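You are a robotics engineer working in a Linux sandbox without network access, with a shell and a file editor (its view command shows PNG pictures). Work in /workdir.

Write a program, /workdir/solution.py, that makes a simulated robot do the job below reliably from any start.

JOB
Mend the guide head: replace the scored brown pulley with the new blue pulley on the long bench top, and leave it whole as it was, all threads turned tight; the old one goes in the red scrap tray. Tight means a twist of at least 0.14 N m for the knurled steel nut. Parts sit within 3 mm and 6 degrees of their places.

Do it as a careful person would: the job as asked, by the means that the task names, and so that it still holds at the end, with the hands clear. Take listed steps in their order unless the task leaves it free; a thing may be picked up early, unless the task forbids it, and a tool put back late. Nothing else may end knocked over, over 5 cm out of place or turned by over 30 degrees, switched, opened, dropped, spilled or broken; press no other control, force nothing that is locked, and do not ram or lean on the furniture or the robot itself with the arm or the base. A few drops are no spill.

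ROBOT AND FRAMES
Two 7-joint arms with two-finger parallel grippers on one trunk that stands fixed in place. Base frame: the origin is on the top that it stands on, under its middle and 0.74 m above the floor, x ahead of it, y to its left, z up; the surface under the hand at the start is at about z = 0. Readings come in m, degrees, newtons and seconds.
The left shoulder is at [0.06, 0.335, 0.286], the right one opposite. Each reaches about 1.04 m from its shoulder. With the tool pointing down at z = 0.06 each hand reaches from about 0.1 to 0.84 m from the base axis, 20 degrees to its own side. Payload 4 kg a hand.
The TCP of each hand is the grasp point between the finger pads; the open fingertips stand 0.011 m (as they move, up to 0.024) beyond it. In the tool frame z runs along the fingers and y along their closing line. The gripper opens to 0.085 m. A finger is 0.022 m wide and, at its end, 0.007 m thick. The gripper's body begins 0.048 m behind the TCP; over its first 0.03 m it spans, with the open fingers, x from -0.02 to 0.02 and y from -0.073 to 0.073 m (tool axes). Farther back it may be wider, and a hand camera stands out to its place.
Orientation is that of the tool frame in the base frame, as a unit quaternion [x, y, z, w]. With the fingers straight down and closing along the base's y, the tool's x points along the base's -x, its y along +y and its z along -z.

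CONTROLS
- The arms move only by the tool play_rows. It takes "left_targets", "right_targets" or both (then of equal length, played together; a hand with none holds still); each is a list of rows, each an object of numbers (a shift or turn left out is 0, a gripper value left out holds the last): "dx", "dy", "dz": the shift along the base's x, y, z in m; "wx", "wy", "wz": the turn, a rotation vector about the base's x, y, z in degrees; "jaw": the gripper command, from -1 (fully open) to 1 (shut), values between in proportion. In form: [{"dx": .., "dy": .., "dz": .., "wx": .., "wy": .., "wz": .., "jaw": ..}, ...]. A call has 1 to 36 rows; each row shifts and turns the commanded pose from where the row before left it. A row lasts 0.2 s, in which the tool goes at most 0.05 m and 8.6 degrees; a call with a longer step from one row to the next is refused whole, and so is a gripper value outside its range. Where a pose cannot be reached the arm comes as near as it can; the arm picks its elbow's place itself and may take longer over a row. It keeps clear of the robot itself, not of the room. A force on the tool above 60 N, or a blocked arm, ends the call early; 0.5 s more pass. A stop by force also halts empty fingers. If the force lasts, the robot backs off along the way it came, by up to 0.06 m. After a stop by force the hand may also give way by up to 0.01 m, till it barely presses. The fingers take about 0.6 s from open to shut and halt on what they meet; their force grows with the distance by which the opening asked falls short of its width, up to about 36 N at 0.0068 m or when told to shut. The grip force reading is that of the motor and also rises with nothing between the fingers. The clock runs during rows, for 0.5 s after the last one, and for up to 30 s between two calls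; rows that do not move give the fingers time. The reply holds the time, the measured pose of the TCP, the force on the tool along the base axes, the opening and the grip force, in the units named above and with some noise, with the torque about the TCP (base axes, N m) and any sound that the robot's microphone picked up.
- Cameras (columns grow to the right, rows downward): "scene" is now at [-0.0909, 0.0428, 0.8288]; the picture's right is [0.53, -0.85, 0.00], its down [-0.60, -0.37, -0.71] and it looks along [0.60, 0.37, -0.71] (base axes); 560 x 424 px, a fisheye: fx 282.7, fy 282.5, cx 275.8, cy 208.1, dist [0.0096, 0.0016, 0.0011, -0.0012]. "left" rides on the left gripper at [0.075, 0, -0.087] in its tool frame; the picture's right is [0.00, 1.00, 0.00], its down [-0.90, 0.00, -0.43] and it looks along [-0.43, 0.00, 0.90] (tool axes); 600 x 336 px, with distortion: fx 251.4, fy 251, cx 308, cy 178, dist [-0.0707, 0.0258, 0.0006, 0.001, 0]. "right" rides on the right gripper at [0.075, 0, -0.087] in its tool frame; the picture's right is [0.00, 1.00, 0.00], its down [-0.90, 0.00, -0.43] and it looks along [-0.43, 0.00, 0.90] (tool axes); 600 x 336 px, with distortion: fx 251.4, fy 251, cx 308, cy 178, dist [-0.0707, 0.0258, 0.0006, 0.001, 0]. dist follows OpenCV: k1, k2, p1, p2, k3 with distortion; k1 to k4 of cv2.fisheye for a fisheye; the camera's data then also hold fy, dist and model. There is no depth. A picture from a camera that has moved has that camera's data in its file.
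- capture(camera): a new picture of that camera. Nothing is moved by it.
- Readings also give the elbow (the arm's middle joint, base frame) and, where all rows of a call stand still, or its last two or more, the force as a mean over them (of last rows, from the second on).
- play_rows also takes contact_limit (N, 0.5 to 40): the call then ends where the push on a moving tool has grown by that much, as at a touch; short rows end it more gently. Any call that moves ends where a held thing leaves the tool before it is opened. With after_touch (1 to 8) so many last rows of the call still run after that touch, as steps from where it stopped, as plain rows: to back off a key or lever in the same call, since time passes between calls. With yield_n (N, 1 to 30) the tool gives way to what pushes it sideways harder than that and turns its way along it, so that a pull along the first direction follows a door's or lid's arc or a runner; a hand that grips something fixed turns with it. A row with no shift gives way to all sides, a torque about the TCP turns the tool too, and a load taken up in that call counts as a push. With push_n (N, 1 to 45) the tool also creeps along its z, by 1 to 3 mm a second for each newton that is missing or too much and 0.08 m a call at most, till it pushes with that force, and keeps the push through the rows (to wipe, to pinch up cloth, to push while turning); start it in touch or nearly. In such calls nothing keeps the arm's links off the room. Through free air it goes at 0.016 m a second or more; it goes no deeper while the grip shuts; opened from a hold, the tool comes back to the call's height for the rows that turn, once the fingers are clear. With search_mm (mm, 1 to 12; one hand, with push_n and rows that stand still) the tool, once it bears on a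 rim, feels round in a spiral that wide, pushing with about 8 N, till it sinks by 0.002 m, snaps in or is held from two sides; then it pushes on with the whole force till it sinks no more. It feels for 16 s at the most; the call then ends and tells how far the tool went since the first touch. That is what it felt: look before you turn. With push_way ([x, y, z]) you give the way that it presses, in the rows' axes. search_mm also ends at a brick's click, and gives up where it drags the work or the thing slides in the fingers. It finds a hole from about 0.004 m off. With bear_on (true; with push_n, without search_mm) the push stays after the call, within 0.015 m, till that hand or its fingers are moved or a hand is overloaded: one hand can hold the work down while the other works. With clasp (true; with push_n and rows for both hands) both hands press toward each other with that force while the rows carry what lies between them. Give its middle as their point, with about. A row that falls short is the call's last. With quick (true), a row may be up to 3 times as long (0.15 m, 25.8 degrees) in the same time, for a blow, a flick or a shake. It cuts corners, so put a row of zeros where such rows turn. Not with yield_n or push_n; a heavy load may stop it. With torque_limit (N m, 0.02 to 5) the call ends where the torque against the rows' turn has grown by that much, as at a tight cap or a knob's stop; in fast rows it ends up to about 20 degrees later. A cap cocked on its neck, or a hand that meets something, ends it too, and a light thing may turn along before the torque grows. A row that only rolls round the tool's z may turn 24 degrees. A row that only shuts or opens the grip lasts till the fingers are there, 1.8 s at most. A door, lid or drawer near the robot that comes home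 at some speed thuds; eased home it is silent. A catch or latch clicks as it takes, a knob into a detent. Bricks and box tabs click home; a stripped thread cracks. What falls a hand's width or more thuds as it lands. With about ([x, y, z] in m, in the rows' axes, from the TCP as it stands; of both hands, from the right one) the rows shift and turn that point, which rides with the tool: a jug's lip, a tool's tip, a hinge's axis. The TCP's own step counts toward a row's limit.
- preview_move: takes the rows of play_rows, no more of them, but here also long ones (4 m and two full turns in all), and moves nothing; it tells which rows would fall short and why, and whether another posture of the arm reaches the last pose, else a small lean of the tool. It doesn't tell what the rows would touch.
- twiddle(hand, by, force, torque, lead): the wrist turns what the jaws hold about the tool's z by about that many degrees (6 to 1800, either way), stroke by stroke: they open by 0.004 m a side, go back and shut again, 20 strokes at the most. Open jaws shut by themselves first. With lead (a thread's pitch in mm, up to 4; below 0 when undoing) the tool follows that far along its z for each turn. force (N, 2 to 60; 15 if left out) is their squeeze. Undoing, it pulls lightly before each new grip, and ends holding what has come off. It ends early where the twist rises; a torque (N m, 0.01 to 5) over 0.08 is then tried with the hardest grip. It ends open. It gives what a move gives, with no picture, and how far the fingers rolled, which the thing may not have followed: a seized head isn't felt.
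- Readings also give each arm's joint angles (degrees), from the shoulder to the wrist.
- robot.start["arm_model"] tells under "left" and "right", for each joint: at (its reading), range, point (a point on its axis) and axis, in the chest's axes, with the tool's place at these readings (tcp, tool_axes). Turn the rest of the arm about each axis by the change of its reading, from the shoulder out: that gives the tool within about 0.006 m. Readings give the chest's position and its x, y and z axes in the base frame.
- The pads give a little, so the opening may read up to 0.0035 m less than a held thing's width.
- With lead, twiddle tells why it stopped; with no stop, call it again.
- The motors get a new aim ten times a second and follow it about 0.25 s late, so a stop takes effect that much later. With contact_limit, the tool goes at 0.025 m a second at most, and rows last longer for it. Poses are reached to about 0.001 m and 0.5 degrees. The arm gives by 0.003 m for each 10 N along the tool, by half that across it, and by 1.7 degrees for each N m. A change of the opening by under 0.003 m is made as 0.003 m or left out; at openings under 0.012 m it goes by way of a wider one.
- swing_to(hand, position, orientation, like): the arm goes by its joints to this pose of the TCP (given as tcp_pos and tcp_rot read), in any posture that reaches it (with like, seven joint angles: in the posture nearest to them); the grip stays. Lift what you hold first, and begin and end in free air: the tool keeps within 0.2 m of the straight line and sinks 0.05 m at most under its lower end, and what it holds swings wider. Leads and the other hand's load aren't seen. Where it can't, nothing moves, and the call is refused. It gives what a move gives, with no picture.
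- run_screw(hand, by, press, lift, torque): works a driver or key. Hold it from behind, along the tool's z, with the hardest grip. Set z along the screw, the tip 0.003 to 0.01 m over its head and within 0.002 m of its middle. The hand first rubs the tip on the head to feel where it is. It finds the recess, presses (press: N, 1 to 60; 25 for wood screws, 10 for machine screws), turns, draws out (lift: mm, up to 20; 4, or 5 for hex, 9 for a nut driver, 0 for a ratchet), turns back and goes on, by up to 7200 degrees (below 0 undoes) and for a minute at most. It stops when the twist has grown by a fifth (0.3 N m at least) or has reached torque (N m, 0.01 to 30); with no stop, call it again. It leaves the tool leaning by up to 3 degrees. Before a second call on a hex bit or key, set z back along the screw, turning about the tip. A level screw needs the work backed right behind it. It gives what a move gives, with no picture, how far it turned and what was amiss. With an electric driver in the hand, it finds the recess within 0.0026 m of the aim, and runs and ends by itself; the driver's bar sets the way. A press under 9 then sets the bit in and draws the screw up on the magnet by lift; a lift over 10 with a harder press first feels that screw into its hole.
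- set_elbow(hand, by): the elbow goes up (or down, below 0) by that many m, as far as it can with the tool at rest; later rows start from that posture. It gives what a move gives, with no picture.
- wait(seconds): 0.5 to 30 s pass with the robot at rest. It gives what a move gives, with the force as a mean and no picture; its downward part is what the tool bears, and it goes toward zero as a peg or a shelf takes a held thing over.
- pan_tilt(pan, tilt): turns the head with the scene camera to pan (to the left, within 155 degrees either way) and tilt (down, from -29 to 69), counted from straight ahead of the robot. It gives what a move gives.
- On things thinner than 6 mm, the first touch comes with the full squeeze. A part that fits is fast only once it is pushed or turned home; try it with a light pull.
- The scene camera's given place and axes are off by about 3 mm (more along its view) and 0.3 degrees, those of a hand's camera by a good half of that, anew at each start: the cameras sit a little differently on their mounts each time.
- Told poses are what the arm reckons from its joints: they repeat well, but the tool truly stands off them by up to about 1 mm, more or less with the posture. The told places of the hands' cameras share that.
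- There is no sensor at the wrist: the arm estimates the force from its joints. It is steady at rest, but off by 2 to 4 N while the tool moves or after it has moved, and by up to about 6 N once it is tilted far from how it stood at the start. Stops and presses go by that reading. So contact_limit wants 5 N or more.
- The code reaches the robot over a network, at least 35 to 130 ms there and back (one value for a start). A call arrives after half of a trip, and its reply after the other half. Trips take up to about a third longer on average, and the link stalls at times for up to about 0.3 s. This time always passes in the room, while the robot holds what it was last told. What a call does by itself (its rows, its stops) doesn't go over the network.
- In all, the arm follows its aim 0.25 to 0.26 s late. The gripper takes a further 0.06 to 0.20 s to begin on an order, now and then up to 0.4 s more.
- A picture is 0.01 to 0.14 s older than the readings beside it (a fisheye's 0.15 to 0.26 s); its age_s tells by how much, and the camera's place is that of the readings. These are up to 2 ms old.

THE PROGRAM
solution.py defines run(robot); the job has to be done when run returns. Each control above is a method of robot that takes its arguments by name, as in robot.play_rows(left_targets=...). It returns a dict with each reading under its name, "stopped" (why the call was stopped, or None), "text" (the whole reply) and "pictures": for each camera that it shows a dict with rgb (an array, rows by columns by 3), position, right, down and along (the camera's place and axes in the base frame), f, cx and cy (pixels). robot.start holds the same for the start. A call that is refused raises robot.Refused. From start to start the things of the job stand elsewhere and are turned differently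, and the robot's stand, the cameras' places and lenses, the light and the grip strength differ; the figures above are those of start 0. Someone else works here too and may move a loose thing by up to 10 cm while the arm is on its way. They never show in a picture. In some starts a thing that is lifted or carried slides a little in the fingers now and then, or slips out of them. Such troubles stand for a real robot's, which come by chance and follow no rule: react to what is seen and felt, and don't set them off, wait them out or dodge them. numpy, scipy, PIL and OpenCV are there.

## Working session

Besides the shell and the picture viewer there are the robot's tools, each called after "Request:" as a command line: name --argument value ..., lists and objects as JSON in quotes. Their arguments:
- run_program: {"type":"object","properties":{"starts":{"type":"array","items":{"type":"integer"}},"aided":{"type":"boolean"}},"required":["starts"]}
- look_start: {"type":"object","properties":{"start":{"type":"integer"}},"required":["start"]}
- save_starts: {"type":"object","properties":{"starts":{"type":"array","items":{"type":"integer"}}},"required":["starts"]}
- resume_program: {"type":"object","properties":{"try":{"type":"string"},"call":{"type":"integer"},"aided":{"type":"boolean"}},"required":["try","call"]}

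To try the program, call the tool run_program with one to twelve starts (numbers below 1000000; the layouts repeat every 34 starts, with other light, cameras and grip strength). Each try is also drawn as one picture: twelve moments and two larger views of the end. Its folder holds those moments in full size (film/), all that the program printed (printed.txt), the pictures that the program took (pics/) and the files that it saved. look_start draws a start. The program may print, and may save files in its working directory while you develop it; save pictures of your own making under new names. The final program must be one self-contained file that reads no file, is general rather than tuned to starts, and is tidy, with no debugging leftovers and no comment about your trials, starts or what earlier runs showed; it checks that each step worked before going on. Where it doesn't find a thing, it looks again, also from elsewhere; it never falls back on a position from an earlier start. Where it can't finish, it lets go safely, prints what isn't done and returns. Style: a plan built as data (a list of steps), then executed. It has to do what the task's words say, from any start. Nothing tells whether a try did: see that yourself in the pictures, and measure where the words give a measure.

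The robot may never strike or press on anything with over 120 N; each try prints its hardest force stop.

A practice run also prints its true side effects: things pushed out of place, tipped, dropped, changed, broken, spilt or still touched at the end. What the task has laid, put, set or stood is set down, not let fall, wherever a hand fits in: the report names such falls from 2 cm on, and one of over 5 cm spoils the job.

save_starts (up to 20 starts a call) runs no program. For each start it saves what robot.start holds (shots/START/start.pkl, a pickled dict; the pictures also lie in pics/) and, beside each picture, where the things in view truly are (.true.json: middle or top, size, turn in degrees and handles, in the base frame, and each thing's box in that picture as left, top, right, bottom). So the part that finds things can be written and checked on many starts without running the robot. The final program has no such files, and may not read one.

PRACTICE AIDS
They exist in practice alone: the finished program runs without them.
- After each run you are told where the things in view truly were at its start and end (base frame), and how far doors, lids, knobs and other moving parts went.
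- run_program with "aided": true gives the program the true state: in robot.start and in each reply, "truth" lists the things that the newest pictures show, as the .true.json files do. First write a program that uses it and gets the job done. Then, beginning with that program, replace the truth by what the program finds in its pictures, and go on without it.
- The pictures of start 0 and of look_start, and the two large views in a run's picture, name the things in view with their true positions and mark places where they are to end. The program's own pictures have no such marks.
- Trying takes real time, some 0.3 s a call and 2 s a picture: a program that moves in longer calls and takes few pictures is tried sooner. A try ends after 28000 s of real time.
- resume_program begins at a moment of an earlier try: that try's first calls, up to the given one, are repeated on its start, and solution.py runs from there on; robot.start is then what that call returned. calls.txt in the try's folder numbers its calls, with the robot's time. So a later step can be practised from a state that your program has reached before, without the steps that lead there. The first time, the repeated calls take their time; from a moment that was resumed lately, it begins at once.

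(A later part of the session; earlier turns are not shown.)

View /workdir/dev/g.png

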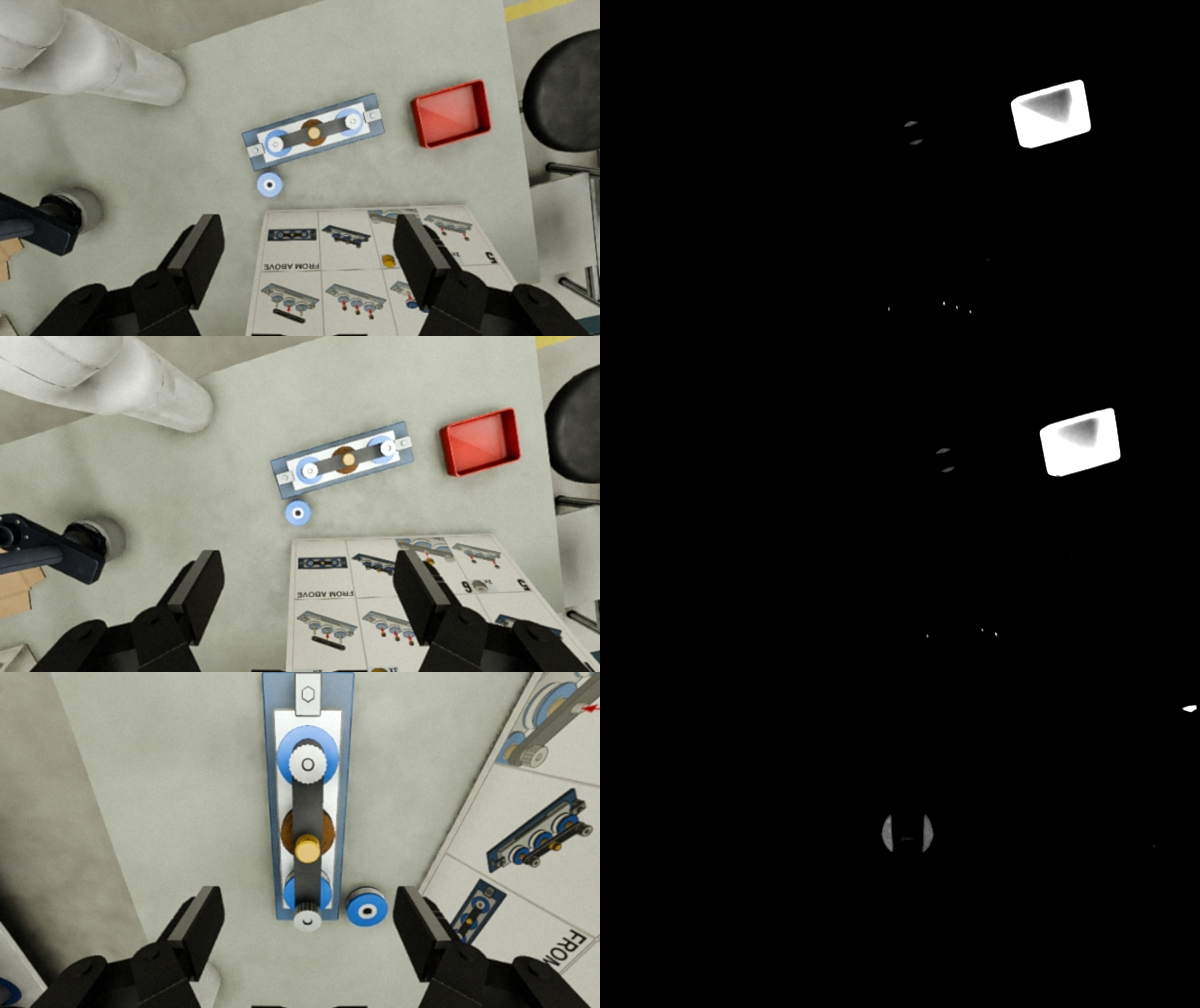

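```bash
cd /workdir; grep -vE '^   [0-9]+ t|PIC' runs/020_start116/log.txt | sed -n '/STEP fit new/,/STEP fit spacer/p' | cut -c1-230; grep -E 'find_tray' runs/020_start107/log.txt;  grep -vE '^   [0-9]+ t|PIC' runs/020_start112/log.txt | sed -n '/STEP screw_on far/,/STEP press/p' | cut -c1-200
```

```text
STEP fit new pulley
TROUBLE reach_for there is no room to take the new pulley
PRINT there is no room to take the new pulley
 V identify <new pulley lost [-0.0029, 0.2265, 0.0086] t0> -> <new pulley lost [-0.0037, 0.2267, 0.0089] t0> cpu1.1
 E search <new pulley loose [-0.0037, 0.2267, 0.0089] t0> -> None cpu2.0
  TRUE new pulley err mm [0.3, -0.3, -0.1] tilt 0 est 0
 H reach_for <new pulley loose [-0.0037, 0.2267, 0.0089] t0> -> G([-0.0067, 0.2216, 0.0266] y-300 l-25) w0.050 rest-25 tilt0.0 True cpu0.0
 E check <new pulley loose [-0.0035, 0.2266, 0.0089] t0> -> True cpu0.1
  TRUE new pulley err mm [0.5, -0.4, -0.1] tilt 0 est 0
 H close_on <new pulley loose [-0.0035, 0.2266, 0.0089] t0> G([-0.0065, 0.2215, 0.0266] y-300 l-25) w0.050 rest-25 tilt0.0 True -> None cpu0.0
TROUBLE approach there is no clear way for the arm
PRINT there is no clear way for the arm
TROUBLE approach there is no clear way for the arm
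PRINT there is no clear way for the arm
TROUBLE approach there is no clear way for the arm
PRINT there is no clear way for the arm
TROUBLE approach there is no clear way for the arm
PRINT there is no clear way for the arm
 H lower_to ([-0.0069, 0.2223, 0.0] y-300 l-25) -> 0.0264 cpu0.0
 V identify <new pulley lost [-0.0036, 0.2275, 0.0087] t0> -> <new pulley lost [-0.0035, 0.227, 0.0084] t0> cpu0.6
 E search <new pulley loose [-0.0035, 0.227, 0.0084] t0> -> None cpu1.4
  TRUE new pulley err mm [0.5, -1.0, -0.6] tilt 0 est 0
TROUBLE reach_for there is no room to take the new pulley
PRINT there is no room to take the new pulley
 V identify <new pulley lost [-0.0035, 0.227, 0.0084] t0> -> <new pulley lost [-0.0035, 0.2273, 0.0086] t0> cpu0.9
 E search <new pulley loose [-0.0035, 0.2273, 0.0086] t0> -> None cpu1.4
  TRUE new pulley err mm [0.5, -0.7, -0.4] tilt 0 est 0
 H reach_for <new pulley loose [-0.0035, 0.2273, 0.0086] t0> -> G([-0.0065, 0.2222, 0.0263] y-300 l-25) w0.050 rest-25 tilt0.0 True cpu0.0
 E check <new pulley loose [-0.0037, 0.2274, 0.0086] t0> -> True cpu0.0
  TRUE new pulley err mm [0.3, -0.6, -0.4] tilt 0 est 0
 H close_on <new pulley loose [-0.0037, 0.2274, 0.0086] t0> G([-0.0066, 0.2223, 0.0263] y-300 l-25) w0.050 rest-25 tilt0.0 True -> None cpu0.0
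TROUBLE approach there is no clear way for the arm
PRINT there is no clear way for the arm
TROUBLE approach there is no clear way for the arm
PRINT there is no clear way for the arm
TROUBLE approach there is no clear way for the arm
PRINT there is no clear way for the arm
TROUBLE approach there is no clear way for the arm
PRINT there is no clear way for the arm
 H lower_to ([-0.0067, 0.2225, 0.0] y-300 l-25) -> 0.027 cpu0.0
 V identify <new pulley lost [-0.0031, 0.2279, 0.0093] t0> -> <new pulley lost [-0.0031, 0.2275, 0.0084] t0> cpu0.6
 E search <new pulley loose [-0.0031, 0.2275, 0.0084] t0> -> None cpu1.4
  TRUE new pulley err mm [-0.1, -0.5, -0.6] tilt 0 est 0
 H reach_for <new pulley loose [-0.0031, 0.2275, 0.0084] t0> -> G([0.0033, 0.2212, 0.0256] y-225 l-40) w0.050 rest-40 tilt0.0 True cpu0.4
 E check <new pulley loose [-0.0027, 0.2276, 0.0084] t0> -> True cpu0.0
  TRUE new pulley err mm [0.3, -0.4, -0.6] tilt 0 est 0
 H close_on <new pulley loose [-0.0027, 0.2276, 0.0084] t0> G([0.0037, 0.2212, 0.0256] y-225 l-40) w0.050 rest-40 tilt0.0 True -> None cpu0.0
 H approach  -> ([0.269, 0.1691, 0.0262] y-135 l-40) cpu0.5
 H lower_to ([0.269, 0.1691, 0.0262] y-135 l-40) -> -0.0001 cpu0.0
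 H reach_for <new pulley loose [0.2627, 0.1623, 0.009] t0> -> G([0.2627, 0.1623, 0.024] y-135 l0) w0.050 rest0 tilt0.0 True cpu0.0
 E check <new pulley loose [0.2627, 0.1615, 0.009] t0> -> True cpu0.0
  TRUE new pulley err mm [0.7, -0.5, 0.0] tilt 0 est 0
 H close_on <new pulley loose [0.2627, 0.1615, 0.009] t0> G([0.2627, 0.1615, 0.024] y-135 l0) w0.050 rest0 tilt0.0 True -> None cpu0.0
 H approach  -> ([0.3335, 0.3465, 0.054] y-135 l0) cpu0.0
 H lower_to ([0.3335, 0.3465, 0.054] y-135 l0) -> -0.0003 cpu0.0
 E check <new pulley fitted [0.3335, 0.346, 0.039] t0> -> True cpu0.0
  TRUE new pulley err mm [1.5, -0.0, 0.0] tilt 0 est 0
STEP fit spacer
 V find_tray  -> S[0.3171, 0.4748, 0.0] L0.130 yaw54.0 cpu0.4
 V find_tray  -> S[0.3171, 0.4748, 0.0] L0.130 yaw54.0 cpu0.5
STEP screw_on far nut
 J stroke_for <far nut loose [0.2682, 0.4949, 0.009] t0> -> G([0.3434, 0.4292, 0.098] y-200 l0) w0.024 rest0 tilt0.0 True 140.0 cpu0.1
 H reach_for <far nut loose [0.2682, 0.4949, 0.009] t0> -> G([0.2682, 0.4949, 0.029] y-135 l0) w0.024 rest0 tilt0.0 True cpu0.0
 E check <far nut loose [0.2691, 0.496, 0.009] t0> -> True cpu0.1
  TRUE far nut err mm [0.1, 1.0, 0.0] tilt 0 est 0
TROUBLE close_on the fingers did not find the far nut
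PRINT the fingers did not find the far nut
 J stroke_for <far nut lost [0.2691, 0.496, 0.009] t0> -> G([0.3434, 0.4292, 0.098] y-200 l0) w0.024 rest0 tilt0.0 True 140.0 cpu0.1
 V identify <far nut lost [0.2691, 0.496, 0.009] t0> -> <far nut lost [0.2338, 0.5396, 0.0089] t0> cpu5.4
 E search <far nut loose [0.2338, 0.5396, 0.0089] t0> -> None cpu6.1
  TRUE far nut err mm [-0.2, 0.6, -0.1] tilt 0 est 0
 H reach_for <far nut loose [0.2338, 0.5396, 0.0089] t0> -> G([0.2338, 0.5396, 0.0289] y-135 l0) w0.025 rest0 tilt0.0 True cpu0.0
 E check <far nut loose [0.2337, 0.5396, 0.0089] t0> -> True cpu0.0
  TRUE far nut err mm [-0.3, 0.6, -0.1] tilt 0 est 0
 H close_on <far nut loose [0.2337, 0.5396, 0.0089] t0> G([0.2337, 0.5396, 0.0289] y-135 l0) w0.025 rest0 tilt0.0 True -> None cpu0.0
 H approach  -> ([0.3434, 0.4292, 0.1065] y-60 l0) cpu0.0
 H lower_to ([0.3434, 0.4292, 0.1065] y-60 l0) -> -0.0003 cpu0.0
 E check <far nut fitted [0.3435, 0.4291, 0.078] t0> -> True cpu0.1
  TRUE far nut err mm [-0.5, 0.1, 0.0] tilt 0 est 0
STEP press_on cap
```

```bash
cd /workdir; sed -n '/STEP fit new/,/STEP fit spacer/p' runs/020_start116/log.txt | cut -c1-250 | grep -v PIC | head -40; cat dev/fake.py | head -60
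```

```text
STEP fit new pulley
TROUBLE reach_for there is no room to take the new pulley
PRINT there is no room to take the new pulley
   198 t422.3 n6 [0.5464, 0.5025, 0.1688] y-194.8 l-0.1 F [-0.7, 1.1, -1.9] Tz -0.05 w 0.064 0.2 j7 22.3 el 0.623  
   200 t430.0 n33 [0.1204, 0.1217, 0.2561] y-220.5 l-0.1 F [1.0, -1.8, -0.5] Tz 0.07 w 0.0848 0.0 j7 -14.8 el 0.694  
   201 t431.8 n6 [0.0592, 0.1643, 0.2565] y-225.0 l-0.2 F [-0.2, -1.6, -0.6] Tz 0.03 w 0.0848 0.2 j7 -7.8 el 0.6609  
   204 t436.2 n18 [-0.0873, 0.2039, 0.2562] y14.9 l-0.1 F [-0.2, 0.2, -1.1] Tz 0.02 w 0.0848 0.0 j7 54.7 el 0.6779  
   207 t440.6 n11 [-0.1474, 0.0823, 0.1777] y44.9 l-30.1 F [-0.1, -1.6, 0.3] Tz 0.08 w 0.0848 0.1 j7 -8.4 el 0.631  
   210 t444.1 n12 [-0.0317, 0.2006, 0.079] y44.9 l-30.0 F [-0.3, -1.1, -0.6] Tz 0.05 w 0.0848 0.1 j7 -12.7 el 0.6389  
   213 t446.4 n7 [-0.0421, 0.2184, 0.0788] y15.1 l-29.7 F [-0.4, -2.3, -0.7] Tz 0.19 w 0.0848 0.1 j7 -12.4 el 0.64  
   216 t448.2 n5 [-0.0525, 0.2151, 0.0711] y14.9 l-40.1 F [-1.6, -1.5, 1.1] Tz 0.15 w 0.0848 0.1 j7 -14.1 el 0.597  
 V identify <new pulley lost [-0.0029, 0.2265, 0.0086] t0> -> <new pulley lost [-0.0037, 0.2267, 0.0089] t0> cpu1.1
 E search <new pulley loose [-0.0037, 0.2267, 0.0089] t0> -> None cpu2.0
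  TRUE new pulley err mm [0.3, -0.3, -0.1] tilt 0 est 0
   219 t452.2 n9 [-0.0066, 0.2209, 0.0971] y60.1 l-25.0 F [-0.7, -0.1, -0.3] Tz -0.06 w 0.064 0.1 j7 -12.0 el 0.672  
 H reach_for <new pulley loose [-0.0037, 0.2267, 0.0089] t0> -> G([-0.0067, 0.2216, 0.0266] y-300 l-25) w0.050 rest-25 tilt0.0 True cpu0.0
 E check <new pulley loose [-0.0035, 0.2266, 0.0089] t0> -> True cpu0.1
  TRUE new pulley err mm [0.5, -0.4, -0.1] tilt 0 est 0
   221 t453.3 n2 [-0.0067, 0.2222, 0.0669] y60.1 l-25.1 F [-0.5, -1.8, 0.7] Tz 0.16 w 0.064 0.0 j7 -15.0 el 0.6521  
   222 t455.5 n8 [-0.0064, 0.222, 0.0265] y60.1 l-25.0 F [-0.8, -0.6, 0.1] Tz -0.02 w 0.064 0.1 j7 -18.3 el 0.6171 {'contact_limit': 8} 
   223 t457.1 n1 [-0.0065, 0.2218, 0.0265] y59.9 l-25.0 F [-1.0, -0.6, 0.5] Tz -0.02 w 0.05 40.5 j7 -18.3 el 0.6171  
 H close_on <new pulley loose [-0.0035, 0.2266, 0.0089] t0> G([-0.0065, 0.2215, 0.0266] y-300 l-25) w0.050 rest-25 tilt0.0 True -> None cpu0.0
   224 t458.9 n6 [-0.007, 0.2222, 0.0665] y60.1 l-25.0 F [-1.2, -2.0, -3.6] Tz -0.02 w 0.05 40.7 j7 -15.4 el 0.6519  
TROUBLE approach there is no clear way for the arm
PRINT there is no clear way for the arm
   225 t461.2 n1 [-0.0069, 0.2223, 0.0662] y59.9 l-25.0 F [-1.2, -2.0, -3.5] Tz -0.01 w 0.05 40.6 j7 -15.4 el 0.651  
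TROUBLE approach there is no clear way for the arm
PRINT there is no clear way for the arm
   226 t463.7 n1 [-0.0069, 0.2223, 0.0662] y59.9 l-25.0 F [-1.2, -2.0, -3.5] Tz -0.02 w 0.05 40.8 j7 -15.4 el 0.651  
TROUBLE approach there is no clear way for the arm
PRINT there is no clear way for the arm
   227 t465.7 n1 [-0.0069, 0.2223, 0.0662] y59.9 l-25.0 F [-1.2, -2.0, -3.5] Tz -0.01 w 0.05 40.0 j7 -15.4 el 0.651  
TROUBLE approach there is no clear way for the arm
PRINT there is no clear way for the arm
   228 t470.7 n25 [-0.0066, 0.2224, 0.0264] y59.9 l-25.0 F [-1.8, -1.6, 1.9] Tz 0.0 w 0.05 40.0 j7 -18.7 el 0.6172 {'contact_limit': 6} ["stopped in row 16 (left hand): the force on the tool changed by as much as was asked; the commanded pose now lie
 H lower_to ([-0.0069, 0.2223, 0.0] y-300 l-25) -> 0.0264 cpu0.0
   229 t472.7 n6 [-0.0071, 0.2224, 0.0971] y59.9 l-24.9 F [0.0, -0.6, -2.0] Tz -0.06 w 0.064 0.1 j7 -13.0 el 0.6721  
   231 t476.4 n12 [-0.0659, 0.1652, 0.2565] y45.0 l0.1 F [-0.7, 0.1, -0.7] Tz 0.0 w 0.0848 0.1 j7 15.8 el 0.6981  
   234 t480.2 n15 [0.0587, 0.1664, 0.2561] y-225.0 l-0.1 F [-2.2, 0.2, 0.0] Tz 0.07 w 0.0848 0.1 j7 -35.3 el 0.6859  
   237 t483.8 n14 [0.1933, 0.2801, 0.1783] y-165.0 l-29.9 F [-0.4, 0.6, 0.8] Tz 0.01 w 0.0848 0.0 j7 -2.0 el 0.6941  
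exec(open('/workdir/dev/env.py').read())
class FakeArm(Arm):
    def __init__(s):
        s.pose=Pose(np.array([.377,.501,.375]),0.); s.w=.085; s.snaps=0; s.reply={'stopped':None}; s.rows=0; s.obj=None
    at=property(lambda s:s.pose.at); opening=property(lambda s:s.w)
    def read(s,n): return {'force':[0,0,0],'gripper_force':30}[n]
    def can_follow(s,p): return True
    def settle(s): pass
    def resume(s): pass
    def play(s,poses,opening=None,**o):
        if opening is not None: s.w=opening or s.obj
        last=s.pose
        for p in poses:
            d=np.linalg.norm(p.at-last.at); r=np.degrees(Rotation.from_matrix(p.axes@last.axes.T).magnitude())
            assert d<.05 and (r<8.6 or (abs(p.lean)<1 and r<24)),(d,r)
            last=p
        s.rows+=len(poses); s.pose=last
        if 'push_n' in o: s.snaps+=1
        if 'torque_limit' in o:
            s.k=getattr(s,'k',0)+abs(poses[0].yaw-poses[-1].yaw)/360
            if s.k>6: 
                s.stops=getattr(s,'stops',0)+1
                if s.stops==2: s.k=s.stops=0
                return 'torque'
def layout(n):
    T=[t for c in('scene','left','right') for t in json.load(open(f'/workdir/shots/{n}/pics/000_{c}.true.json'))['things']]
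    g=lambda w:[t for t in T if w in t['name'] and 'centre' in t]
    job=Job.__new__(Job); job.arm=FakeArm(); b=job.bench=Bench(); job.hand=h=Hand(job.arm,b); job.eyes=e=Eyes(None,h)
    b.put_head(level(g('bridge')[0]['centre']),45.)
    t=g('tray'); b.tray=Solid(level(t[0]['centre']),*TRAY_SIZE,about_z(t[0]['yaw'])) if t else Solid(b.on_head(.26),*TRAY_SIZE,b.axes)
    t=g('leaflet')[0]; ax=about_z(t['yaw']); b.leaflet=Solid(level(t['centre'])+ax@[0,.054,0],.46,.31,.268,ax,slope=LEAFLET_SLOPE)
    p=b.parts['new pulley']; t=[t for t in g('blue') if t['centre'][2]<.02]
    p.centre=level(t[0]['centre'],.009) if t else b.on_head(-.2,-.05,.009); p.state='loose'
    e.check=lambda *a:True; e.look=lambda:None
    close=h.close_on
    def close_on(part,grip): job.arm.obj=grip.width; close(part,grip)
    h.close_on=close_on
    def lower(pose,limit): job.arm.move(pose); return 0.
    h.lower_to=lower
    return job
find_tray=lambda *a:None
```

```bash
cd /workdir && ls && wc -l src/* && cat src/a_base.py src/b_arm.py
```

```text
dev
old
pics
runs
shots
solution.py
src
start0
  308 src/a_base.py
  189 src/b_arm.py
  248 src/c_sight.py
  205 src/c_view.py
  324 src/d_hand.py
  156 src/e_eyes.py
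  267 src/f_job.py
   82 src/y_drop.py
  152 src/z_debug.py
 1931 total
"""Mend the guide head: swap its scored pulley for the new one and build it up again.

The left arm does the work and measures with its own camera; the right arm only stands
clear. Lengths are in metres and angles in degrees, in the robot's base frame.
"""
import re
from dataclasses import dataclass, field, replace
from functools import cached_property, lru_cache
from heapq import heapify, heappop, heappush
from itertools import islice, product

import cv2
import numpy as np
from scipy.optimize import least_squares
from scipy.spatial.transform import Rotation

UP = np.array([0.0, 0.0, 1.0])


class Trouble(Exception):
    """A step did not come out as it should."""


# ------------------------------------------------------------------------------ geometry

def about_z(angle):
    c, s = np.cos(np.radians(angle)), np.sin(np.radians(angle))
    return np.array([[c, -s, 0.0], [s, c, 0.0], [0.0, 0.0, 1.0]])


def about_y(angle):
    c, s = np.cos(np.radians(angle)), np.sin(np.radians(angle))
    return np.array([[c, 0.0, s], [0.0, 1.0, 0.0], [-s, 0.0, c]])


def wrap(angle, period=360.0):
    return (angle + period / 2) % period - period / 2


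def bearing(vector):
    return float(np.degrees(np.arctan2(vector[1], vector[0])))


def level(point, z=0.0):
    return np.array([point[0], point[1], z])


def apart(a, b):
    """The distance between two points as seen from above."""
    return float(np.hypot(a[0] - b[0], a[1] - b[1]))


def unit(vectors):
    return vectors / (np.linalg.norm(vectors, axis=-1, keepdims=True) + 1e-12)


def best_first(options, surcharge):
    """Yield the items of (cost, item) pairs, the cheapest first.

    An item's surcharge is only reckoned when its turn comes; None rules it out.
    """
    queue = [(cost, index, False, item) for index, (cost, item) in enumerate(options)]
    heapify(queue)
    while queue:
        cost, index, charged, item = heappop(queue)
        if charged:
            yield item
        elif (extra := surcharge(item)) is not None:
            heappush(queue, (cost + extra, index, True, item))


@dataclass(frozen=True, eq=False)
class Solid:
    """A prism with rounded corners; `foot` is the middle of its underside."""
    foot: np.ndarray
    length: float
    width: float
    height: float
    axes: np.ndarray = field(default_factory=lambda: np.eye(3))
    corner: float = 0.0
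    slope: float = 0.0      # how far its long sides lean in, per unit of height

    def distance(self, points):
        q = (points - self.foot) @ self.axes
        x = np.abs(q[..., 0]) - self.length / 2 + self.corner
        y = np.abs(q[..., 1]) - self.width / 2 + self.corner + self.slope * q[..., 2]
        y = y / np.hypot(1.0, self.slope)
        side = np.hypot(np.maximum(x, 0), np.maximum(y, 0)) + np.minimum(np.maximum(x, y), 0)
        side = side - self.corner
        cover = np.abs(q[..., 2] - self.height / 2) - self.height / 2
        return (np.hypot(np.maximum(side, 0), np.maximum(cover, 0))
                + np.minimum(np.maximum(side, cover), 0))

    def outline(self, spacing):
        """Points round its underside, and the outward normals there."""
        a, b = self.length / 2 - self.corner, self.width / 2 - self.corner
        points, normals = [], []
        for quarter, (x, y) in enumerate([(a, b), (-a, b), (-a, -b), (a, -b)]):
            turn = about_z(90 * quarter)
            count = int(np.ceil(self.corner * np.pi / 2 / spacing))
            for k in range(count):
                normals.append(turn @ about_z(90 * (k + 0.5) / count)[:, 0])
                points.append([x, y, 0] + self.corner * normals[-1])
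            side = 2 * (b if quarter % 2 else a)
            count = int(round(side / spacing))
            for k in range(count):
                normals.append(turn[:, 1])
                points.append([x, y, 0] + turn @ [-side * (k + 0.5) / count, self.corner, 0])
        return self.foot + np.array(points) @ self.axes.T, np.array(normals) @ self.axes.T

    def rims(self, spacing):
        """Points round its underside and round its top."""
        lower = self.outline(spacing)[0]
        return np.vstack([lower, lower + self.height * self.axes[:, 2]])

    def moved(self, shift, axes):
        return replace(self, foot=shift + axes @ self.foot, axes=axes @ self.axes)


def disc(foot, diameter, height):
    return Solid(np.asarray(foot, float), diameter, diameter, height, corner=diameter / 2)


def distances(solids, points, within=0.05):
    """How far each point is from the nearest solid, told exactly up to `within`."""
    least = np.full(points.shape[:-1], within)
    flat = points.reshape(-1, 3)
    low, high = flat.min(axis=0, initial=9.0), flat.max(axis=0, initial=-9.0)
    for solid in solids:
        reach = np.linalg.norm([solid.length / 2, solid.width / 2, solid.height]) + within
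        if np.linalg.norm(solid.foot - np.clip(solid.foot, low, high)) < reach:
            least = np.minimum(least, solid.distance(points))
    return least


# ------------------------------------------------------------------ the head and its parts

@dataclass(frozen=True, eq=False)
class Kind:
    """The shape of a part, about its own middle, and how it is fitted and held."""
    length: float
    width: float
    height: float
    colour: str
    seat: float             # height of its underside when it is fitted
    toe: float              # how far above its underside the fingertips hold it
    upper: tuple = ()       # circles on its upper face, as (offset along it, diameter)
    lower: tuple = ()       # circles on its lower face
    collar: tuple = ()      # diameter and height of a narrower foot
    bevel: float = 0.0      # how far its rims show below its upper face
    proud: float = 0.0      # how far above its seat it rests when it is merely put on

    @property
    def reversible(self):
        return self.upper == self.lower and not self.collar

    @property
    def oblong(self):
        return self.length > self.width

    @property
    def tiers(self):
        foot, step = -UP * self.height / 2, self.collar[1] if self.collar else 0.0
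        body = Solid(foot + step * UP, self.length, self.width, self.height - step,
                     corner=self.width / 2)
        return [body] + ([disc(foot, *self.collar)] if self.collar else [])

    @cached_property
    def skin(self):
        """Points on its rims and along the middle of its faces."""
        spine = product(np.arange(-11, 12) * 0.006 if self.oblong else [0], [0],
                        (-self.height / 2, self.height / 2))
        return np.vstack([tier.rims(0.004) for tier in self.tiers] + list(spine))

    @cached_property
    def core(self):
        """Points well inside it."""
        body = self.tiers[0]
        inner = replace(body, foot=body.foot + body.height / 2 * UP, length=self.length - 0.3 * self.width,
                        width=0.7 * self.width, corner=0.35 * self.width)
        return inner.outline(min(self.length / 4, 0.015))[0]

    def extent(self, axes, direction):
        """How far it reaches from its middle in a direction."""
        return (self.skin @ (direction @ axes)).max()


AXLE_GAP = 0.066
AXLE_TOP = {-1: 0.084, 0: 0.0775, 1: 0.084}
HUB = ((0.0, 0.022), (0.0, 0.0105))
HOLES = tuple((axle * AXLE_GAP, 0.0095) for axle in AXLE_TOP)
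PULLEY = Kind(0.050, 0.050, 0.018, 'blue', 0.030, 0.003, HUB, HUB, bevel=0.0008)
SCORED = replace(PULLEY, colour='brown')
SPACER = Kind(0.018, 0.018, 0.012, 'yellow', 0.048, 0.0015, ((0.0, 0.0115),), ((0.0, 0.0115),))
BRIDGE = Kind(0.164, 0.024, 0.009, 'black', 0.060, 0.0015, HOLES, HOLES)
NUT = Kind(0.0245, 0.0245, 0.018, 'steel', 0.069, 0.005, ((0.0, 0.0074),), ((0.0, 0.0074),),
           (0.015, 0.0055), proud=0.0085)
CAP = Kind(0.0185, 0.0185, 0.015, 'yellow', 0.069, 0.003, (), ((0.0, 0.009),),
           bevel=0.002, proud=0.002)
BENCH_TOP = Solid(np.array([0.0, 0.0, -0.1]), 4.0, 4.0, 0.1)
PITCH = 0.00125
THREAD_TURNS = 6.0
TRAY_SIZE = (0.13, 0.10, 0.035)
TRAY_FLOOR = 0.004
LEAFLET_SIZE = (0.42, 0.31, 0.268)     # a wedge on its leaning face
LEAFLET_SLOPE = 0.577
WORK_DEPTH = 0.34       # from the head to the back of the bench, where the hand keeps out


@dataclass(eq=False)
class Part:
    name: str
    kind: Kind
    axle: int                   # -1 near, 0 middle, 1 far
    state: str = 'fitted'       # or 'loose', 'held', 'lost', 'scrapped'
    centre: np.ndarray = None
    axes: np.ndarray = field(default_factory=lambda: np.eye(3))

    @property
    def solids(self):
        return [tier.moved(self.centre, self.axes) for tier in self.kind.tiers]

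    @property
    def tilt(self):
        return float(np.degrees(np.arccos(np.clip(self.axes[2, 2], -1, 1))))

    def gap_to(self, solids):
        points = self.centre + np.vstack([self.kind.skin, self.kind.core]) @ self.axes.T
        return distances(solids, points).min()


class Bench:
    """What is known about the things on the bench."""

    def __init__(self):
        self.centre, self.axes = None, None     # of the head; its x runs to the far end
        self.tray = None
        self.leaflet = None
        self.parts = {part.name: part for part in [
            Part('near pulley', PULLEY, -1), Part('far pulley', PULLEY, 1),
            Part('old pulley', SCORED, 0), Part('new pulley', PULLEY, 0, 'lost'),
            Part('near spacer', SPACER, -1), Part('far spacer', SPACER, 1),
            Part('spacer', SPACER, 0), Part('bridge', BRIDGE, 0),
            Part('near nut', NUT, -1), Part('far nut', NUT, 1), Part('cap', CAP, 0)]}

    @property
    def yaw(self):
        return bearing(self.axes[:, 0])

    def on_head(self, along, across=0.0, z=0.0):
        return self.centre + self.axes @ [along, across, z]

    def seat_of(self, part):
        """Where the middle of a part belongs."""
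        return self.on_head(part.axle * AXLE_GAP, z=part.kind.seat + part.kind.height / 2)

    def rest_of(self, part):
        """Where its middle comes to rest when it is merely put on."""
        return self.seat_of(part) + part.kind.proud * UP

    def seated(self, part):
        """A part as it would be when fitted."""
        return replace(part, centre=self.seat_of(part), axes=self.axes)

    def put_head(self, centre, yaw):
        self.centre, self.axes = centre, about_z(yaw)
        for part in self.those('fitted'):
            part.centre, part.axes = self.seat_of(part), self.axes

    def those(self, *states):
        return [part for part in self.parts.values() if part.state in states]

    def frame(self):
        """The fixed parts of the head: plate, bar, clamps and axles."""
        solids = [Solid(self.centre, 0.27, 0.08, 0.008, self.axes),
                  Solid(self.centre, 0.206, 0.056, 0.024, self.axes)]
        solids += [Solid(self.on_head(end * 0.11), 0.03, 0.02, 0.039, self.axes) for end in (-1, 1)]
        return solids + [disc(self.on_head(axle * AXLE_GAP), 0.008, top)
                         for axle, top in AXLE_TOP.items()]

    def tray_walls(self):
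        length, width, height = TRAY_SIZE
        walls = [wall for side in (-0.5, 0.5) for wall in (
            Solid(np.array([side * length, 0, 0]), 0.005, width, height),
            Solid(np.array([0, side * width, 0]), length, 0.005, height))]
        walls.append(Solid(np.zeros(3), length, width, TRAY_FLOOR))
        return [wall.moved(self.tray.foot, self.tray.axes) for wall in walls]

    def surroundings(self):
        """What stands about the head, loose parts aside."""
        solids = [BENCH_TOP, COLUMN, TRUNK] + (self.tray_walls() if self.tray else [])
        if self.leaflet:
            side = np.sign((self.leaflet.foot - self.centre) @ self.axes[:, 1])
            beyond = Solid(self.on_head(0, side * (WORK_DEPTH + 0.5)), 4.0, 1.0, 2.0, self.axes)
            solids += [self.leaflet, beyond]
        return solids

    def fixed(self, but=None):
        head = [] if self.centre is None else self.frame() + self.solids_of(self.those('fitted'), but)
        return self.surroundings() + head

    def everything(self, but=None):
        return self.fixed(but) + self.solids_of(self.those('loose', 'scrapped'), but)

    @staticmethod
    def solids_of(parts, but=None):
        return [solid for part in parts if but is None or part.name != but.name
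                for solid in part.solids]


# ------------------------------------------------------------------------------- the arm

SHOULDER = np.array([0.06, 0.335, 0.286])
COLUMN = disc([0.06, 0.332, 0.0], 0.094, 0.36)
TRUNK = disc([0.0, 0.0, 0.0], 0.11, 0.8)
TOOL_LENGTH = 0.3095
FULL_OPENING = 0.085
GIVE = 0.0003           # how far the arm yields along the tool for each newton
LENS = np.array([0.075, 0.0, -0.087])       # the hand camera's place in the tool frame
GAZE = np.array([-0.428, 0.0, 0.904])


@dataclass(frozen=True, eq=False)
class Pose:
    """A pose of the tool: pointing down, leant about its closing line, turned by yaw.

    Yaw is not wrapped, so it also tells how far the wrist is wound.
    """
    at: np.ndarray
    yaw: float
    lean: float = 0.0

    @property
    def axes(self):
        c, s = np.cos(np.radians(self.lean)), np.sin(np.radians(self.lean))
        return about_z(self.yaw) @ np.array([[-c, 0, -s], [0, 1, 0], [s, 0, -c]])

    def shifted(self, by):
        return replace(self, at=self.at + by)

    def raised(self, by):
        return self.shifted(by * UP)

    def turned(self, by, pivot):
        return Pose(pivot + about_z(by) @ (self.at - pivot), self.yaw + by, self.lean)

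    @property
    def hanging(self):
        """The upright pose under the same wrist."""
        return Pose(level(self.wrist, self.at[2]), self.yaw)

    @property
    def winding(self):
        """About what the last joint reads in this pose."""
        return bearing(self.wrist - SHOULDER) - 180 - self.yaw

    @property
    def wrist(self):
        return self.at - TOOL_LENGTH * self.axes[:, 2]

    def in_reach(self, winding=150, spare=0.0):
        wrist = self.wrist
        span = wrist - SHOULDER
        return (0.254 + spare < np.linalg.norm(span) < 0.71 - spare and np.hypot(*span[:2]) > 0.12
                and abs(self.winding) < winding and np.hypot(*wrist[:2]) > 0.125 + spare)


def fingertip(opening):
    """How far the fingertips stand beyond the TCP."""
    return float(np.interp(opening, [0.025, 0.05, 0.065, 0.085], [0.024, 0.021, 0.0175, 0.011]))


@lru_cache(maxsize=None)
def hand_points(opening):
    """Points on the skin of the gripper and its cameras, in the tool frame."""
    tip, inner = fingertip(opening), opening / 2
    outer = max(inner + 0.033, 0.06)
    boxes = [((-0.011, 0.011), (inner, inner + 0.007), (tip, tip)),
             ((-0.011, 0.011), (inner, inner + 0.013), (tip - 0.036, tip - 0.012)),
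             ((-0.02, 0.02), (inner + 0.01, inner + 0.033), (tip - 0.036, tip - 0.036)),
             ((-0.02, 0.02), (outer, outer), (-0.085, -0.035)),
             ((-0.02, 0.02), (0.0, outer), (-0.048, -0.048)),
             ((0.04, 0.1), (0.0, 0.022), (-0.078, -0.078)),
             ((0.1, 0.1), (0.0, 0.022), (-0.12, -0.09)),
             ((0.09, 0.09), (0.0, 0.046), (-0.175, -0.135))]
    half = [point for box in boxes for point in product(
        *(np.linspace(low, high, int(np.ceil((high - low) / 0.0125)) + 1) for low, high in box))]
    half += [(0.048 * np.cos(a), 0.048 * np.sin(a), -back)
             for a in np.radians(range(0, 181, 30)) for back in np.arange(0.078, 0.32, 0.03)]
    return np.vstack([half, np.array(half) * [1, -1, 1]])


def between(start, goal, bulge=0.0):
    """Poses a row apart from start to goal, with the wrist on an arc round the shoulder."""
    a, b = start.wrist - SHOULDER, goal.wrist - SHOULDER

    def on_arc(t):
        pose = Pose((1 - t) * start.at + t * goal.at, (1 - t) * start.yaw + t * goal.yaw,
                    (1 - t) * start.lean + t * goal.lean)
        radius = (1 - t) * np.hypot(*a[:2]) + t * np.hypot(*b[:2]) + bulge * np.sin(np.pi * t)
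        wrist = SHOULDER + radius * about_z(bearing(a) + t * wrap(bearing(b) - bearing(a)))[:, 0]
        return pose.shifted(level(wrist - pose.wrist))

    steps = np.linalg.norm(np.diff([on_arc(t).at for t in np.linspace(0, 1, 9)], axis=0), axis=1)
    count = int(np.ceil(max(1, 8 * steps.max() / 0.03,
                            np.hypot(goal.yaw - start.yaw, goal.lean - start.lean) / 8)))
    return [on_arc(t) for t in np.arange(1, count + 1) / count]


def line(start, goal, step):
    count = int(np.ceil(max(1, np.linalg.norm(goal.at - start.at) / step,
                            np.hypot(goal.yaw - start.yaw, goal.lean - start.lean) / 8)))
    return [Pose((1 - t) * start.at + t * goal.at, (1 - t) * start.yaw + t * goal.yaw,
                 (1 - t) * start.lean + t * goal.lean) for t in np.arange(1, count + 1) / count]


class Arm:
    """Turns lists of poses into rows and keeps track of the commanded pose."""

    def __init__(self, robot, side):
        self.robot, self.side, self.reply = robot, side, robot.start
        self.snaps = 0
        self.pose = Pose(self.at, 0.0)
        self.pose = replace(self.pose, yaw=self.pose.winding - self.read('joint angles')[6])
        self.resume()

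    def read(self, name):
        return self.reply[f'{self.side}_{name}']

    @property
    def at(self):
        return np.array(self.read('tcp_pos'))

    @property
    def opening(self):
        return self.read('width')

    @property
    def axes(self):
        return Rotation.from_quat(self.read('tcp_rot')).as_matrix()

    def resume(self):
        """Go on from the measured pose."""
        self.aim, self.aim_axes = self.at, self.axes
        yaw = self.pose.yaw + wrap(bearing(self.axes[:, 1]) - 90 - self.pose.yaw)
        self.pose = Pose(self.at, yaw, np.degrees(np.arcsin(self.axes[2, 0])))

    def rows_for(self, poses):
        rows, aim, axes = [], self.aim, self.aim_axes
        for pose in poses:
            shift = np.round(pose.at - aim, 4)
            turn = np.round(Rotation.from_matrix(pose.axes @ axes.T).as_rotvec(degrees=True), 1)
            aim, axes = aim + shift, Rotation.from_rotvec(turn, degrees=True).as_matrix() @ axes
            rows.append(dict(zip(('dx', 'dy', 'dz', 'wx', 'wy', 'wz'), map(float, [*shift, *turn]))))
        return rows, aim, axes

    def can_follow(self, poses):
        rows = self.rows_for(poses[::-int(np.ceil(len(poses) / 36))][::-1])[0]
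        try:
            reply = self.robot.preview_move(**{f'{self.side}_targets': rows})
        except self.robot.Refused:
            return False
        return 'fall short' not in reply['text']

    def play(self, poses, opening=None, **options):
        """Set the jaws, then play one row for each pose; returns why it stopped early."""
        for first in range(0, max(len(poses), 1), 32):
            batch = poses[first:first + 32]
            rows, aim, axes = self.rows_for(batch)
            if rows and np.linalg.norm([rows[0][turn] for turn in ('wx', 'wy', 'wz')]) > 8.5:
                rows[:1] = [{name: value / 4 for name, value in rows[0].items()}] * 4
            if opening is not None and first == 0:
                rows.insert(0, {'jaw': 1 - 2 * min(opening, FULL_OPENING) / FULL_OPENING})
            self.reply = self.robot.play_rows(**{f'{self.side}_targets': rows}, **options)
            self.snaps += bool(re.search(r'heard:.*(snap|click)', self.reply['text']))
            passed = [self.pose] + batch
            self.aim, self.aim_axes, self.pose = aim, axes, passed[-1]
            if self.reply['stopped'] or 'push_n' in options:
                self.pose = min(passed, key=lambda pose: np.linalg.norm(pose.axes - self.axes))
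                self.resume()
                self.aim = self.aim - GIVE * self.read('force')[2] * UP * ('push_n' in options)
                return self.reply['stopped']
        return None

    def settle(self):
        """In free air, take half of a small error into the reckoned aim, and all of a large one."""
        error = Rotation.from_matrix(self.axes @ self.aim_axes.T).as_rotvec()
        share = 0.5 if np.linalg.norm(self.at - self.aim) < 0.002 and np.linalg.norm(error) < 0.02 else 1
        self.aim = self.aim + share * (self.at - self.aim)
        self.aim_axes = Rotation.from_rotvec(share * error).as_matrix() @ self.aim_axes

    def move(self, goal, step=0.03, **options):
        return self.play(line(self.pose, goal, step), **options)

    def set_jaws(self, opening):
        self.play([], opening)
        return self.opening
```

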